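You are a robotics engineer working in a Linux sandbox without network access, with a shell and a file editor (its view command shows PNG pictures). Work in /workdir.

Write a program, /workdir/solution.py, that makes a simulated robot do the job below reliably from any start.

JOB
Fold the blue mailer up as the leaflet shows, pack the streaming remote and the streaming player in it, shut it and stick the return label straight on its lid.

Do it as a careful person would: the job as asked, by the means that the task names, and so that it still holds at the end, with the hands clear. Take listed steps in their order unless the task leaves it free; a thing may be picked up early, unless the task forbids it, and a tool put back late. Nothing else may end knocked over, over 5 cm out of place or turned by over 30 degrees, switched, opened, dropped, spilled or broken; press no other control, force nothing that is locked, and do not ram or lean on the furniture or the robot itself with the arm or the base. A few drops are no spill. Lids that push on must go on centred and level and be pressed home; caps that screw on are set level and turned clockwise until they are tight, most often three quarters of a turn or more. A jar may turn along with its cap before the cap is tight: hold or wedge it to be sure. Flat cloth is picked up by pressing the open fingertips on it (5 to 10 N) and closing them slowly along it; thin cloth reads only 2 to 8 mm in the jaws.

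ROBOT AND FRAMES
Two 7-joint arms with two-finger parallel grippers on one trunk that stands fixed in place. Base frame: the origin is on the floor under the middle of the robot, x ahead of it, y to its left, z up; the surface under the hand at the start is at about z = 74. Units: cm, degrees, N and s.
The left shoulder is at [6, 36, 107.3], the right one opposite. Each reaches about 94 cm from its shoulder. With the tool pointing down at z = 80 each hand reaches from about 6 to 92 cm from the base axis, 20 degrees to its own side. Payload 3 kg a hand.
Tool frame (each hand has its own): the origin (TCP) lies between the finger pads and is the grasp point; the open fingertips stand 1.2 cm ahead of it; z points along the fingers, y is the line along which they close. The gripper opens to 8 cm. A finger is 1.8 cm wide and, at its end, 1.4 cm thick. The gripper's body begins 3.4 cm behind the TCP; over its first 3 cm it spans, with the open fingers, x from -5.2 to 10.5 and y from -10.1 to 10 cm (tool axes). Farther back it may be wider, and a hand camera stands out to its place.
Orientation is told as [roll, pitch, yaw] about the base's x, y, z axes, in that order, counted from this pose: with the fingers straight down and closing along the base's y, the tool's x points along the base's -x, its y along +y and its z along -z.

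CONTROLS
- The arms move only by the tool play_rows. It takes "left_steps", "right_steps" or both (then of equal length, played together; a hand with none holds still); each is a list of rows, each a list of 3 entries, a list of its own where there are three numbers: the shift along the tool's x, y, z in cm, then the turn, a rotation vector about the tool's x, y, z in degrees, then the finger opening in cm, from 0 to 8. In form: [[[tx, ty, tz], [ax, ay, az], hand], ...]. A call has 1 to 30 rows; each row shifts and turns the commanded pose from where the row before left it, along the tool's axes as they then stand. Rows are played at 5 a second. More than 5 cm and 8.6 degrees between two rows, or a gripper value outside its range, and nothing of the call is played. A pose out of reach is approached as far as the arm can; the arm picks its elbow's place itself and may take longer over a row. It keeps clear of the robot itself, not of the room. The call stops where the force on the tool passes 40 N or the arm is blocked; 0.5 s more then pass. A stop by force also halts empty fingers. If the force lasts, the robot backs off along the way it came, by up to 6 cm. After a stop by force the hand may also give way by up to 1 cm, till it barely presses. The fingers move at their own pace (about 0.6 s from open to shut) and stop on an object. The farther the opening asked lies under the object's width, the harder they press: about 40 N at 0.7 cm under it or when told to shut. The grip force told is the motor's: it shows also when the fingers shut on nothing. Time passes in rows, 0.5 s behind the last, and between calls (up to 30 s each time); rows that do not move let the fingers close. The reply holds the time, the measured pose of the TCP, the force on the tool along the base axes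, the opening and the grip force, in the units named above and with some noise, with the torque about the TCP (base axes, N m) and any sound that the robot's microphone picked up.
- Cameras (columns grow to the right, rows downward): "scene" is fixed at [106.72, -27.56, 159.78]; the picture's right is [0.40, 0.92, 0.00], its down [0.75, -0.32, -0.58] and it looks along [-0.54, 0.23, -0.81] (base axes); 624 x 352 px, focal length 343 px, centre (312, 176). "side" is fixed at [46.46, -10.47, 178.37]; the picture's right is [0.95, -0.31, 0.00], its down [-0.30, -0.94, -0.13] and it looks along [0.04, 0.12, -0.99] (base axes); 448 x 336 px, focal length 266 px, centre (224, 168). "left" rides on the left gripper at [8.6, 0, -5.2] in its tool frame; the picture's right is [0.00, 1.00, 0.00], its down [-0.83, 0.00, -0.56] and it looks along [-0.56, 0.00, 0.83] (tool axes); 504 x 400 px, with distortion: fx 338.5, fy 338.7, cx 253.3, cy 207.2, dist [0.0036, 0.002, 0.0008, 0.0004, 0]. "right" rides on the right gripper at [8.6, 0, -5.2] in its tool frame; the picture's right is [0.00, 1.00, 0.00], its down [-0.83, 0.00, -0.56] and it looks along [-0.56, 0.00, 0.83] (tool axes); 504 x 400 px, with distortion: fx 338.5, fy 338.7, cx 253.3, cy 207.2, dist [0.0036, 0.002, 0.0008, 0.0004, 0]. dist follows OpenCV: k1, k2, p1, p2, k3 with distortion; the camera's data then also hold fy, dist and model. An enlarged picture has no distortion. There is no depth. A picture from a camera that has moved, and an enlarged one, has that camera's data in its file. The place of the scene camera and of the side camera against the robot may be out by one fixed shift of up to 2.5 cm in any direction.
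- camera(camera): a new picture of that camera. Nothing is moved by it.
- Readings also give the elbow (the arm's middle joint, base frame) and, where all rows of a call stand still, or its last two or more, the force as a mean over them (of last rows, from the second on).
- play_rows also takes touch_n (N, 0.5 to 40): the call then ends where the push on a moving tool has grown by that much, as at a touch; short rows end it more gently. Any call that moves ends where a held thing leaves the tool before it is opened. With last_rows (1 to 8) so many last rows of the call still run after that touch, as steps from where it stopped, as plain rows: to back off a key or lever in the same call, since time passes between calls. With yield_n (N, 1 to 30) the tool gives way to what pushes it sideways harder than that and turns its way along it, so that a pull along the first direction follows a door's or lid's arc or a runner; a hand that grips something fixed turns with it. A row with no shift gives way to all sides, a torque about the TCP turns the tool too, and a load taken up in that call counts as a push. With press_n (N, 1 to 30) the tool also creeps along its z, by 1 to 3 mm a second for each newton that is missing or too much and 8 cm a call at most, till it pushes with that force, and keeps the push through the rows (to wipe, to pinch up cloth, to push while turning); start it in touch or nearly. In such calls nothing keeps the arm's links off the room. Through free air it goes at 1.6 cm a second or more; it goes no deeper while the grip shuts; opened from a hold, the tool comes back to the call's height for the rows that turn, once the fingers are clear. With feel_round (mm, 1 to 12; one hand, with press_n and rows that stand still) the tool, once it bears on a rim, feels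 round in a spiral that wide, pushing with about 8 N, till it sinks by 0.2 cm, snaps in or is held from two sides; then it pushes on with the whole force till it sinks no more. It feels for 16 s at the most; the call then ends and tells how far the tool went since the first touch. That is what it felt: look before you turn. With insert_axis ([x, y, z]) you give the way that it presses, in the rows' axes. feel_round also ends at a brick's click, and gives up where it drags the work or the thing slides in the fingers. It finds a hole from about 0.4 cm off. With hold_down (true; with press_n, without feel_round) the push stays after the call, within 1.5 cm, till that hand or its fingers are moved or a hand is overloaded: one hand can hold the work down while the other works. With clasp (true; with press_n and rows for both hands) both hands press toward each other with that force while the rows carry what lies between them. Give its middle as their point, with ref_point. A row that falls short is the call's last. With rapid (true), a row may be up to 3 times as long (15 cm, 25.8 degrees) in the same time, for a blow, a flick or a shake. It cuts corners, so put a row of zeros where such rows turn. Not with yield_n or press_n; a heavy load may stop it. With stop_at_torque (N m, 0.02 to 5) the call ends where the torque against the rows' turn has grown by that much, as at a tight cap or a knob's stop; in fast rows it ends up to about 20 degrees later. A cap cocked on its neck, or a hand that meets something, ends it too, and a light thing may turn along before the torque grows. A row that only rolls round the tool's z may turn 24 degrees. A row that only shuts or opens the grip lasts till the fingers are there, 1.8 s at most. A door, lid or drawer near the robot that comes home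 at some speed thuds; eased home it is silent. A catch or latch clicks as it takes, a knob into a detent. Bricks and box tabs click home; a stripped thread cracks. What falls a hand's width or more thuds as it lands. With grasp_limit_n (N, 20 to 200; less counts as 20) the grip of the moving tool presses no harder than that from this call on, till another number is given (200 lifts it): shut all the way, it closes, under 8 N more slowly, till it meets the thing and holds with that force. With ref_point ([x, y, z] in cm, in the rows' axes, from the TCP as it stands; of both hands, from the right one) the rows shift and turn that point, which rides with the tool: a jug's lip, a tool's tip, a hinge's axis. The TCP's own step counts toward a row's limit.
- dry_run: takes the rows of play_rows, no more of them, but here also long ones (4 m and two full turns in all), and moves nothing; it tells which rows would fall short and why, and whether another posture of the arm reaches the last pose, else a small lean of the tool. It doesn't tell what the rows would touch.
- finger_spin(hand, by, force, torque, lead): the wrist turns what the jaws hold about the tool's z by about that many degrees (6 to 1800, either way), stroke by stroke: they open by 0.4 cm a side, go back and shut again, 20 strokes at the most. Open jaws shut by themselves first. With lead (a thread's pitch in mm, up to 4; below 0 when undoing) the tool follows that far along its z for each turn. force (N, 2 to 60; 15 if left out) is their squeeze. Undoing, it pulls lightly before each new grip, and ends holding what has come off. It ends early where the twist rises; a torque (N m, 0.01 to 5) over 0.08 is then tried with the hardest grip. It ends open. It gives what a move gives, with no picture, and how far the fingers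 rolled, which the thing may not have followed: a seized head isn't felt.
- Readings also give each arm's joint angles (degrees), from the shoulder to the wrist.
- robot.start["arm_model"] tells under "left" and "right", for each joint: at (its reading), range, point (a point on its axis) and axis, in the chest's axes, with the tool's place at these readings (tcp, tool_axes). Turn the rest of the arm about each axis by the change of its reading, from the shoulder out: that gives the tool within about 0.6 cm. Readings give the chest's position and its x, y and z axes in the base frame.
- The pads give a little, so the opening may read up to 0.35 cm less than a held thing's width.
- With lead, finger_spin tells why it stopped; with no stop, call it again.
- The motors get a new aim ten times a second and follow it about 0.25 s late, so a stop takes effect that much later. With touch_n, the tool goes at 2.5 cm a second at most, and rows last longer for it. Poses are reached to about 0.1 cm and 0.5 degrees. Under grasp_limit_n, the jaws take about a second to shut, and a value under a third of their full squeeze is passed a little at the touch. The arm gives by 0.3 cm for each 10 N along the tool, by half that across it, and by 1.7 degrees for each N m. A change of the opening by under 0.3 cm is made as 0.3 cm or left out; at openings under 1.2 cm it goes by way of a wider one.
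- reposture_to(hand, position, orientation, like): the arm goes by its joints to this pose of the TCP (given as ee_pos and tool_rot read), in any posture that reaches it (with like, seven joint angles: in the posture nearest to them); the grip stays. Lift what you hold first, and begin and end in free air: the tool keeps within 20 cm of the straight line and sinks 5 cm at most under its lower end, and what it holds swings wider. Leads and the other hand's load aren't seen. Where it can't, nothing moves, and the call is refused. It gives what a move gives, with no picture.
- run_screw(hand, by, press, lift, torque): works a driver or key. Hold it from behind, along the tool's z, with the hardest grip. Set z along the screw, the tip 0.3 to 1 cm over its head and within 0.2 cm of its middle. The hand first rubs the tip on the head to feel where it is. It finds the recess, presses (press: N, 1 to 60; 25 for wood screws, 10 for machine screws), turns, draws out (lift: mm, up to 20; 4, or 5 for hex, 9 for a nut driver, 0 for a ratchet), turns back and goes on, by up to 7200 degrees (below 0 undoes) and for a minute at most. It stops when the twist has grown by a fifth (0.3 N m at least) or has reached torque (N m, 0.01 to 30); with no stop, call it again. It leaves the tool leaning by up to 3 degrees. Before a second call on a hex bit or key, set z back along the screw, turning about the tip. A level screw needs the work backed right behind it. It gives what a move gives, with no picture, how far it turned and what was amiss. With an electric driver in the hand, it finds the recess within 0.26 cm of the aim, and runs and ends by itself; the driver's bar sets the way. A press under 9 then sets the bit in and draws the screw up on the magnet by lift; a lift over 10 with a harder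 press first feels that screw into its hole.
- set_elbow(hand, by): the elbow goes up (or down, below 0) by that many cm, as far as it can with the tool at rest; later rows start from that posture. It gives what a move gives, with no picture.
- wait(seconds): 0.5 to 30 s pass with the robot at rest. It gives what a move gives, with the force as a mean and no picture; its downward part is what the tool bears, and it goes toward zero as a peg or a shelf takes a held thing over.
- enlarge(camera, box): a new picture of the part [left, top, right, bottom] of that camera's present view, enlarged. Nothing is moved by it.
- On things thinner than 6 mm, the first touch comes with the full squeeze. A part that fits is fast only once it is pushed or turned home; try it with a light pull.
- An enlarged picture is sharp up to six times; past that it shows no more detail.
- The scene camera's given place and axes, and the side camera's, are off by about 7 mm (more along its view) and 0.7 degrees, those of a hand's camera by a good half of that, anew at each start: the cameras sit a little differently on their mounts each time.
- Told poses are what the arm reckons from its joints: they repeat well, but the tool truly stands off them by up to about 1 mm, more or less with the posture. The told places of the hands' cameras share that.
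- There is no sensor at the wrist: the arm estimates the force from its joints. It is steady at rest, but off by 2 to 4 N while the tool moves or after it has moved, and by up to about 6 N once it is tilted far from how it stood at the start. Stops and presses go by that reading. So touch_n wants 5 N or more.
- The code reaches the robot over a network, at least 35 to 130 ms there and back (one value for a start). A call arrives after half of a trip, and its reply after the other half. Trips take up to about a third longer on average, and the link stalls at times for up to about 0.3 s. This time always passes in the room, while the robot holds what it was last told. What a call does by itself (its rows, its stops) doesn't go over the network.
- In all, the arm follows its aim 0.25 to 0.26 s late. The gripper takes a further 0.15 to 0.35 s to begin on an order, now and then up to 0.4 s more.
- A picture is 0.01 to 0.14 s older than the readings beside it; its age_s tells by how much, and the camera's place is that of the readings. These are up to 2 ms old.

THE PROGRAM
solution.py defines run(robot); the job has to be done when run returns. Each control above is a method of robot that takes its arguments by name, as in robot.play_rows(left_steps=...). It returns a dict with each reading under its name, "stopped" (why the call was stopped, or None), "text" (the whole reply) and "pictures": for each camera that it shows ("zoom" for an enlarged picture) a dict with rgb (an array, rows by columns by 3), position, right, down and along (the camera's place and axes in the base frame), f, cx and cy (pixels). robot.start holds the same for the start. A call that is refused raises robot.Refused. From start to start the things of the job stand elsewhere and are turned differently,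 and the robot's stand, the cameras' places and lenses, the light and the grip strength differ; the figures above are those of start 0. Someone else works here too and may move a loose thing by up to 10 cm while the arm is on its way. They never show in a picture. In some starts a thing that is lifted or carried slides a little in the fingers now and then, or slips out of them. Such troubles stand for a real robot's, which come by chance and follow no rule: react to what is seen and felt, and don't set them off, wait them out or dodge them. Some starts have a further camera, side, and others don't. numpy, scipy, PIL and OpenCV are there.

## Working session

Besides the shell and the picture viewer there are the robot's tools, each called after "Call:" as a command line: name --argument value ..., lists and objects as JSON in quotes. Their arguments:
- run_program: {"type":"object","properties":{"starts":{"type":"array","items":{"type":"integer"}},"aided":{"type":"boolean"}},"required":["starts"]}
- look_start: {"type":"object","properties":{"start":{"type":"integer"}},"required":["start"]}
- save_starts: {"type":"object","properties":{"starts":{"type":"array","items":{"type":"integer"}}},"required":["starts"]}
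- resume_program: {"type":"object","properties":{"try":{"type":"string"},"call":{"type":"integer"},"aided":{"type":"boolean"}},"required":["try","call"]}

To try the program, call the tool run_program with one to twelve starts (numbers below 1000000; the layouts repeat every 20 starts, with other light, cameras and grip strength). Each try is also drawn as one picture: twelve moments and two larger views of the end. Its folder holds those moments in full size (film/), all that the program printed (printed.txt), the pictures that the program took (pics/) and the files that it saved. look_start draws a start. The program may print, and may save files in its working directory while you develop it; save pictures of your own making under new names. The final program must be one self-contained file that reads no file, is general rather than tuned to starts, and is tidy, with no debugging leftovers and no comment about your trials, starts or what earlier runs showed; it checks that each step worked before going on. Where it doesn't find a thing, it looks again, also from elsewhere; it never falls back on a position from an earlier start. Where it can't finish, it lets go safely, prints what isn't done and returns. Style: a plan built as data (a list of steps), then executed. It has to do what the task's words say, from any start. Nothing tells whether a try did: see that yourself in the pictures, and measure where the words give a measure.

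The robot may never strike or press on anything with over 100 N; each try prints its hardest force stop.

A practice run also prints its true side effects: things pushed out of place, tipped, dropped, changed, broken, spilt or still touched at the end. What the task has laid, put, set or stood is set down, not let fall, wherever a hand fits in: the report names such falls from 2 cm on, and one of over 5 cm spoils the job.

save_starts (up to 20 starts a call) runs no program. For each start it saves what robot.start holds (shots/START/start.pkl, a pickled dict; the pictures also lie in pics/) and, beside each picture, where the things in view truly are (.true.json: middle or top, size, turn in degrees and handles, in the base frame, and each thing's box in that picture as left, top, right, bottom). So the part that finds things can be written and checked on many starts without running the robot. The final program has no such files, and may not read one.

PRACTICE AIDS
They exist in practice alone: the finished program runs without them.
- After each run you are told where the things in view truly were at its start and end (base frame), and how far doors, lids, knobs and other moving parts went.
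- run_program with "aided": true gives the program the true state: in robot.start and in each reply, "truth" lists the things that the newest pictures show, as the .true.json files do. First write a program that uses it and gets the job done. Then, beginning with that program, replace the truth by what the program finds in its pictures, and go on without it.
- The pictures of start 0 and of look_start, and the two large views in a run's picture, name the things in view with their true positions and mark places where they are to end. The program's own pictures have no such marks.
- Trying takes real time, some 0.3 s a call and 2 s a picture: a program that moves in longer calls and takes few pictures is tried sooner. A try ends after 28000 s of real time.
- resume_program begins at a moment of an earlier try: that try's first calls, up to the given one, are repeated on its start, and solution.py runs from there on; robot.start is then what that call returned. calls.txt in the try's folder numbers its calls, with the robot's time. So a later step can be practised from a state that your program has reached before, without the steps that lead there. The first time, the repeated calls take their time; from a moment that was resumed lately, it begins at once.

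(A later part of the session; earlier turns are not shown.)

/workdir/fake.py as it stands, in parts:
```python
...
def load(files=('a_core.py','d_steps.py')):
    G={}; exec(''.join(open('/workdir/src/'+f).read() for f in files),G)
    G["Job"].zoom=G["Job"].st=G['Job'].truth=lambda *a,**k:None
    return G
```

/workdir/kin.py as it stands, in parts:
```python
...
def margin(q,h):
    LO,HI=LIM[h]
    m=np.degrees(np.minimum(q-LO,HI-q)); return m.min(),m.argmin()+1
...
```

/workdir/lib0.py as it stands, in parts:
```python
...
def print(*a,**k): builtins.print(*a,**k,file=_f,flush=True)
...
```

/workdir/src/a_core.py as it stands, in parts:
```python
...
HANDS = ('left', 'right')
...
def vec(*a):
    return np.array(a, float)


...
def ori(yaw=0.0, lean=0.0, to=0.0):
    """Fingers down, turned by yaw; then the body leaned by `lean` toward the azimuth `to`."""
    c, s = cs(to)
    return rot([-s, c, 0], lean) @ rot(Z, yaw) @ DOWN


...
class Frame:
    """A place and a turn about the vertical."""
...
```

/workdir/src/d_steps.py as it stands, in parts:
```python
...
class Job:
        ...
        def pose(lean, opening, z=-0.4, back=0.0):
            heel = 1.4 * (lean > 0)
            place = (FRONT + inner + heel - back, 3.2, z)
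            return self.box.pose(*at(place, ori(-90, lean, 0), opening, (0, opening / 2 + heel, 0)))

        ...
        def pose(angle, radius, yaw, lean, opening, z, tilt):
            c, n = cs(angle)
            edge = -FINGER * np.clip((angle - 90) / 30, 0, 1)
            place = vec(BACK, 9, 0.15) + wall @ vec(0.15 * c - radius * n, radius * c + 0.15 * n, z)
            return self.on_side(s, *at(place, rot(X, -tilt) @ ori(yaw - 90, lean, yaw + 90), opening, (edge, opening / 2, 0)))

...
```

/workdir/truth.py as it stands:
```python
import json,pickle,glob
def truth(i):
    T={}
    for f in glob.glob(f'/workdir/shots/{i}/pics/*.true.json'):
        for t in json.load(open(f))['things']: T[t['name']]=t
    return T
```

```bash
cd /workdir && cat > k3.py <<'EOF'
import numpy as np, kin
from fake import load
from truth import truth
from scipy.spatial.transform import Rotation as Rot
from scipy.optimize import least_squares
from multiprocessing import Pool
globals().update(load())
def sols(h,p,R,n=24):
    LO,HI=kin.LIM[h]; rng=np.random.default_rng(0); out=[]
    def res(q):
        F=kin.fk(h,q)[-1]; m=np.minimum(q-LO,HI-q)
        return np.r_[F[:3,3]-p,20*Rot.from_matrix(R@F[:3,:3].T).as_rotvec(),.3*np.maximum(0,.4-m)]
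    for k in range(n):
        q0=np.clip(kin.HOME+rng.normal(size=7)*[1,.4,1,.3,1.5,.4,1.2],LO+.01,HI-.01)
        r=least_squares(res,q0,bounds=(LO,HI),max_nfev=40)
        if np.abs(r.fun[:6]).max()<.1:
            q=r.x; out.append((kin.margin(q,h)[0],kin.own(h,q),q))
    return out
def one(i):
    T=truth(i); t=T['return label']; L=Frame(t['centre'],t['yaw']+90); s=f"{i} {t['centre'][:2]} {L.yaw:.0f}"
    for h in HANDS:
      for lean in (45,60):
        best=None
        for yaw in (90,-90):
            p,R,_=L.pose(vec(-2.8,0,0),ori(yaw,lean,180),0)
            for m,o,q in sols(h,p,R,6):
                sc=min(m,o*3,20)
                if best is None or sc>best[0]: best=(sc,m,o,yaw,q)
        s+=f"\n    {h[0]}{lean}: "+('-' if best is None else f"m{best[1]:.0f} own{best[2]:.0f} yaw{best[3]} {np.degrees(best[4]).round()} elbow {kin.fk(h,best[4])[3][:3,3].round()}")
    return s
if __name__=='__main__': print(*Pool(2).map(one,range(20)),sep='\n')
EOF
time python3 k3.py
```

```text
0 [64.3, -33.9] 5
    l45: -
    l60: -
    r45: m16 own22 yaw-90 [  64.   41.  -54. -132.  148.  151.   15.] elbow [ 23. -17. 128.]
    r60: -
1 [51.5, -31.8] 26
    l45: -
    l60: -
    r45: m20 own11 yaw90 [-103.   77.   63. -152. -144.  151.    5.] elbow [  6. -68. 111.]
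    r60: m18 own12 yaw90 [ -61.   22.   51. -156.  145.  138.  126.] elbow [ 20. -47. 135.]
2 [50.6, -45.5] -4
    l45: -
    l60: -
    r45: m12 own9 yaw90 [  61.  -77. -114. -156. -152.  139.   24.] elbow [ -3. -67. 111.]
    r60: -
3 [56.8, -30.2] 23
    l45: -
    l60: -
    r45: m20 own15 yaw90 [ -92.   77.   66. -144. -144.  149.   14.] elbow [ 13. -68. 111.]
    r60: m11 own16 yaw-90 [   2.   17.   -2. -149.  153.  133.  -37.] elbow [ 23. -36. 135.]
4 [61.4, -36.8] -26
    l45: m26 own57 yaw-90 [-57.  73.   6. -50.  43. 157.  68.] elbow [ 24.   9. 108.]
    l60: m22 own56 yaw90 [-38.  77. -35. -52. 119. 143. 214.] elbow [ 29.  12. 108.]
    r45: m35 own24 yaw90 [ -12.   21.   13. -136. -129.  151.  104.] elbow [ 25. -38. 134.]
    r60: m26 own22 yaw90 [   5.   21.    3. -141. -138.  134.  120.] elbow [ 25. -34. 134.]
5 [60.6, -35.7] 35
    l45: -
    l60: -
    r45: m36 own24 yaw90 [ -82.   63.   56. -129. -125.  176.   -5.] elbow [ 17. -65. 118.]
    r60: m22 own25 yaw90 [ -52.   29.   40. -137.  121.  146.  142.] elbow [ 23. -49. 132.]
6 [65.6, -50.1] 15
    l45: -
    l60: -
    r45: m36 own28 yaw90 [  95.  -63. -125. -119. -127.  174.    7.] elbow [ 15. -66. 117.]
    r60: m23 own29 yaw90 [ -56.   34.   35. -126.  131.  150.  141.] elbow [ 23. -53. 130.]
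7 [64.5, -38.7] 16
    l45: -
    l60: -
    r45: m23 own23 yaw90 [ -82.   65.   62. -128. -141.  162.   26.] elbow [ 18. -65. 117.]
    r60: m16 own24 yaw-90 [   1.   24.   -8. -136.  148.  137.  -29.] elbow [ 26. -37. 133.]
8 [63.4, -43.9] -3
    l45: -
    l60: -
    r45: m20 own21 yaw90 [  89.  -71. -112. -135. -144.  142.   35.] elbow [ 13. -67. 115.]
    r60: -
9 [52.6, -38.7] -22
    l45: m23 own55 yaw90 [-37.  76. -48. -60. 106. 128. 225.] elbow [ 28.  12. 110.]
    l60: m23 own54 yaw90 [-36.  76. -48. -65. 128. 124. 208.] elbow [ 28.  12. 110.]
    r45: m20 own13 yaw90 [ -38.   13.   36. -151. -144.  147.  111.] elbow [ 20. -41. 136.]
    r60: m15 own13 yaw90 [  31.   14.  -24. -156. -149.  132.  134.] elbow [ 21. -31. 136.]
10 [46.1, -36.0] -15
    l45: m37 own52 yaw90 [-79.  58.  19. -78.  49. 151. 217.] elbow [ 14.   6. 118.]
    l60: m41 own52 yaw90 [-61.  58. -12. -77.  98. 130. 191.] elbow [ 20.   8. 117.]
    r45: m12 own5 yaw-90 [ 120.   78.  -60. -162.  152.  146.   82.] elbow [ -4.  -5. 110.]
    r60: m7 own6 yaw90 [  70.   14.  -53. -167. -152.  130.  144.] elbow [ 16. -27. 137.]
11 [51.8, -43.6] 31
    l45: -
    l60: -
    r45: m23 own17 yaw-90 [  40.   22.  -57. -151.  115.  129.  -13.] elbow [ 23. -31. 135.]
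    r60: m21 own17 yaw90 [-109.   78.   54. -136. -141.  184.  -14.] elbow [  2. -68. 109.]
12 [59.4, -44.0] 12
    l45: -
    l60: -
    r45: m23 own19 yaw90 [ -98.   69.   64. -136. -141.  158.   17.] elbow [  9. -68. 115.]
    r60: m18 own20 yaw-90 [ -19.   20.    4. -143.  146.  135.  -35.] elbow [ 24. -42. 134.]
13 [51.1, -34.2] -15
    l45: m38 own52 yaw90 [-67.  57.   8. -75.  61. 150. 216.] elbow [ 19.   8. 118.]
    l60: m41 own52 yaw90 [-56.  58. -12. -76. 101. 133. 192.] elbow [ 22.   9. 117.]
    r45: m18 own11 yaw90 [ -38.   12.   41. -154. -146.  147.  112.] elbow [ 19. -40. 137.]
    r60: m13 own11 yaw-90 [  57.   16.  -41. -158. -151.  134.  -40.] elbow [ 19. -27. 136.]
14 [61.5, -31.0] 16
    l45: -
    l60: -
    r45: m21 own19 yaw90 [  95.  -76. -112. -138. -143.  145.   22.] elbow [ 16. -67. 112.]
    r60: m3 own19 yaw-90 [  41.   25.  -36. -143.  161.  133.  -23.] elbow [ 24. -27. 133.]
15 [57.3, -29.0] -15
    l45: m42 own52 yaw90 [-50.  55.  -7. -78.  79. 149. 212.] elbow [ 25.  12. 119.]
    l60: m43 own51 yaw90 [-51.  56.  -8. -80. 105. 140. 189.] elbow [ 24.  11. 118.]
    r45: m29 own20 yaw90 [ -12.   18.   21. -142. -135.  149.  107.] elbow [ 23. -36. 135.]
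    r60: m22 own19 yaw90 [  13.   18.    3. -147. -142.  132.  124.] elbow [ 23. -32. 135.]
16 [44.9, -43.5] 2
    l45: -
    l60: -
    r45: m10 own4 yaw-90 [  68.   15.  -75. -164.  154.  142.  -19.] elbow [ 17. -30. 137.]
    r60: m8 own5 yaw-90 [  79.  -27. -114. -166.  155.  135.  -69.] elbow [ 10. -54. 134.]
17 [42.5, -34.2] -17
    l45: m48 own50 yaw90 [-63.  51.  -6. -85.  78. 142. 204.] elbow [ 19.   9. 121.]
    l60: m31 own46 yaw90 [-33.  68. -53. -89. 128. 106. 195.] elbow [ 29.  14. 114.]
    r45: m9 own3 yaw-90 [ 131.   77.  -55. -165.  150.  151.   95.] elbow [-10.  -7. 110.]
    r60: m5 own4 yaw-90 [ -33.  -94.  144. -162.  157.  160.  119.] elbow [-17. -15.  99.]
18 [62.1, -34.3] -10
    l45: m23 own58 yaw90 [-55.  74.  -3. -45.  57. 140. 231.] elbow [ 24.   9. 108.]
    l60: m26 own57 yaw90 [-57.  73.  -1. -50.  82. 139. 208.] elbow [ 24.   9. 109.]
    r45: m19 own21 yaw90 [ -43.   28.   42. -136. -145.  151.   94.] elbow [ 25. -46. 132.]
    r60: m5 own20 yaw90 [ -29.   25.   32. -142. -159.  133.  114.] elbow [ 25. -42. 133.]
19 [65.1, -36.7] -25
    l45: -
    l60: m15 own58 yaw-90 [-50.  84.  -6. -33.  83. 154.  45.] elbow [ 26.  11. 102.]
    r45: m37 own28 yaw90 [ -10.   25.   11. -129. -127.  154.  100.] elbow [ 26. -38. 133.]
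    r60: m25 own26 yaw90 [  -4.   25.   10. -134. -139.  135.  116.] elbow [ 27. -36. 132.]
real	0m19.103s
user	0m33.685s
sys	0m0.275s
```

```bash
cd /workdir && ls && cat mk && cat src/a_core.py
```

```text
__pycache__
e1.py
f1.py
f2.py
f3
fake.py
geo.py
k1.py
k2.py
k3.py
kin.py
lg
lg2
lib0.py
mk
mk.sh
mont.py
ov.py
ov2.py
pics
rect.py
runs
s1.py
s2.py
s3.py
shots
sil.py
solution.py
src
start0
truth.py
v
v1.py
#!/bin/bash
cd /workdir/src; cat a_*.py $(ls b_*.py c_*.py 2>/dev/null) d_*.py z_dev.py ${1:-y_run.py} > /workdir/solution.py; python3 -m py_compile /workdir/solution.py
import re

import numpy as np
import cv2
from scipy.spatial.transform import Rotation

HANDS = ('left', 'right')
SIDE = {'left': 1, 'right': -1}
HAND = {1: 'left', -1: 'right'}
X, Y, Z = np.eye(3)
DOWN = np.diag([-1.0, 1.0, -1.0])
TIP = 1.2           # fingertips ahead of the TCP


class Trouble(Exception):
    """A step did not come out as it should."""


def vec(*a):
    return np.array(a, float)


def cs(deg):
    return np.cos(np.radians(deg)), np.sin(np.radians(deg))


def rot(axis, deg):
    axis = np.asarray(axis, float)
    return Rotation.from_rotvec(axis / np.linalg.norm(axis) * np.radians(deg)).as_matrix()


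def ori(yaw=0.0, lean=0.0, to=0.0):
    """Fingers down, turned by yaw; then the body leaned by `lean` toward the azimuth `to`."""
    c, s = cs(to)
    return rot([-s, c, 0], lean) @ rot(Z, yaw) @ DOWN


def wrap(deg, middle=0.0, period=360.0):
    return (deg - middle + period / 2) % period - period / 2 + middle


class Frame:
    """A place and a turn about the vertical."""

    def __init__(self, origin, yaw):
        self.o, self.yaw, self.M = np.array(origin, float), float(yaw), rot(Z, yaw)

    def point(self, p):
        return self.o + np.asarray(p, float) @ self.M.T

    def local(self, p):
        return (np.asarray(p, float) - self.o) @ self.M

    def pose(self, tip, R, grip):
        return self.point(tip), self.M @ R, grip

    def sub(self, origin, yaw):
        return Frame(self.point(origin), self.yaw + yaw)


def at(place, R, grip, part):
    """The pose that puts `part` (tool axes, from between the fingertips) at `place`."""
    return np.asarray(place, float) - R @ np.asarray(part, float), R, grip


def shifted(pose, by, grip=None):
    return pose[0] + np.asarray(by, float), pose[1], pose[2] if grip is None else grip


def tcp(pose):
    return pose[0] - TIP * pose[1][:, 2]


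def row(a, b):
    """The row that takes a hand from one pose to the next."""
    spin = Rotation.from_matrix(a[1].T @ b[1]).as_rotvec(degrees=True)
    return [((tcp(b) - tcp(a)) @ a[1]).round(5).tolist(), spin.round(5).tolist(), float(np.clip(b[2], 0, 8))]


class Arms:
    """Both arms. A pose is (point between the fingertips, tool axes, opening) in the base frame."""

    def __init__(self, robot):
        self.robot, self.reply = robot, robot.start
        self.pose = {h: self.measured(h) for h in HANDS}

    def measured(self, h):
        R = Rotation.from_euler('xyz', self.reply[h + '_tool_rot'], degrees=True).as_matrix() @ DOWN
        return np.array(self.reply[h + '_ee_pos']) + TIP * R[:, 2], R, float(np.clip(self.width(h), 0, 8))

    def width(self, h):
        return self.reply[h + '_gripper_width']

    def force(self, h):
        return np.array(self.reply[h + '_contact_force'])

    def resync(self, h):
        self.pose[h] = self.measured(h)[:2] + (self.pose[h][2],)

    def split(self, paths, step, turn):
        """The poses of each path, one for each row, with all hands in step."""
        paths = {h: [p] if isinstance(p, tuple) else list(p) for h, p in paths.items()}
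        poses = {h: [self.pose[h]] for h in paths}
        for k in range(max(map(len, paths.values()))):
            legs = {h: (poses[h][-1], path[min(k, len(path) - 1)]) for h, path in paths.items()}
            spins = {h: Rotation.from_matrix(a[1].T @ b[1]).as_rotvec() for h, (a, b) in legs.items()}
            n = int(np.ceil(max(max(np.linalg.norm(tcp(b) - tcp(a)) / step, np.degrees(np.linalg.norm(spins[h])) / turn, 1)
                                for h, (a, b) in legs.items())))
            for h, ((p, R, g), (q, _, opening)) in legs.items():
                poses[h] += [(p + (q - p) * f, R @ Rotation.from_rotvec(spins[h] * f).as_matrix(), g + (opening - g) * f)
                             for f in np.arange(1, n + 1) / n]
        return {h: path[1:] for h, path in poses.items()}

    def play(self, paths, step=3.0, turn=8.0, rest=0, again=0, **options):
        """Take each hand through its poses, going on `again` times after a stop. Returns why it stopped for good, or None."""
        poses = {h: path + path[-1:] * rest for h, path in self.split(paths, step, turn).items()}
        while all(poses.values()):
            rows = {h + '_steps': [row(a, b) for a, b in zip([self.pose[h]] + path, path[:30])] for h, path in poses.items()}
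            self.reply = self.robot.play_rows(**rows, **options)
            short = re.search(r'out of reach.*', self.reply['text'])
            stopped = self.reply['stopped'] or short and short[0]
            found = re.search(r'row (\d+)', stopped or '')
            done = int(found[1]) - 1 if found else 30
            for h, path in poses.items():
                self.pose[h], poses[h] = path[:done + bool(found)][-1], path[done:]
            if stopped:
                for h in poses:
                    self.resync(h)
                again -= 0.1 if 'held thing' in stopped else 1
                if short or not found or again <= -1:
                    return stopped
                poses = {h: lead + poses[h][1:] for h, lead in self.split({h: p[0] for h, p in poses.items()}, 0.3, 2.0).items()}
        return None

    def both(self, paths, **options):
        """A move that has to run to its end."""
        stopped = self.play(paths, **options)
        if stopped:
            raise Trouble(stopped)

    def move(self, h, path, **options):
        self.both({h: path}, **options)

    def settle(self, h, path, **options):
        """A move that ends in free air, where the measured place is taken as the commanded one."""
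        self.move(h, path, rest=2, **options)
        self.pose[h] = (self.measured(h)[0],) + self.pose[h][1:]

    def grip(self, h, opening, **options):
        self.move(h, self.pose[h][:2] + (opening,), rest=2, **options)

    def rise(self, h, height):
        p, R, g = self.pose[h]
        if p[2] < height - 0.5:
            self.play({h: (vec(p[0], p[1], height), R, g)}, step=4.0, again=2)

    def park(self, h, height):
        """Up to `height`, then by the joints to the side, which also leaves the wrist unflipped."""
        goal = vec(46, 44 * SIDE[h], 106), ori(), 8.0
        if np.linalg.norm(self.pose[h][0] - goal[0]) > 1:
            self.rise(h, height)
            self.reply = self.robot.reposture_to(hand=h, position=tcp(goal).tolist(), orientation=[0, 0, 0],
                                                 like=[-11, -18, 0, 142, 0, 56, -11])
            self.resync(h)
            self.settle(h, goal)

    @staticmethod
    def heading(h, R):
        """The tool's yaw, counted within the range that this wrist turns through."""
        x, y, z, w = Rotation.from_matrix(R @ DOWN).as_quat()
        return wrap(np.degrees(2 * np.arctan2(z, w)), -105.0 * SIDE[h])

    def travel(self, h, goal, height):
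        """Up to `height`, across while turning the way the wrist allows, and down to the goal."""
        self.rise(h, height)
        if abs(self.reply[h + '_joint angles'][4]) > 100:
            self.park(h, height)
        top, R, g = self.pose[h]
        q, S, opening = goal
        over = vec(q[0], q[1], max(q[2], height))
        a, b = self.heading(h, R), self.heading(h, S)
        lean = [Rotation.from_matrix(T @ ori(yaw).T).as_rotvec() for T, yaw in ((R, a), (S, b))]
        n = int(abs(b - a) // 45) + 1
        path = []
        for f in np.arange(1, n + 1) / n:
            tilt = Rotation.from_rotvec(lean[0] + (lean[1] - lean[0]) * f).as_matrix()
            path.append((top + (over - top) * f, tilt @ ori(a + (b - a) * f), opening))
        self.settle(h, path + [goal], step=4.0)
```

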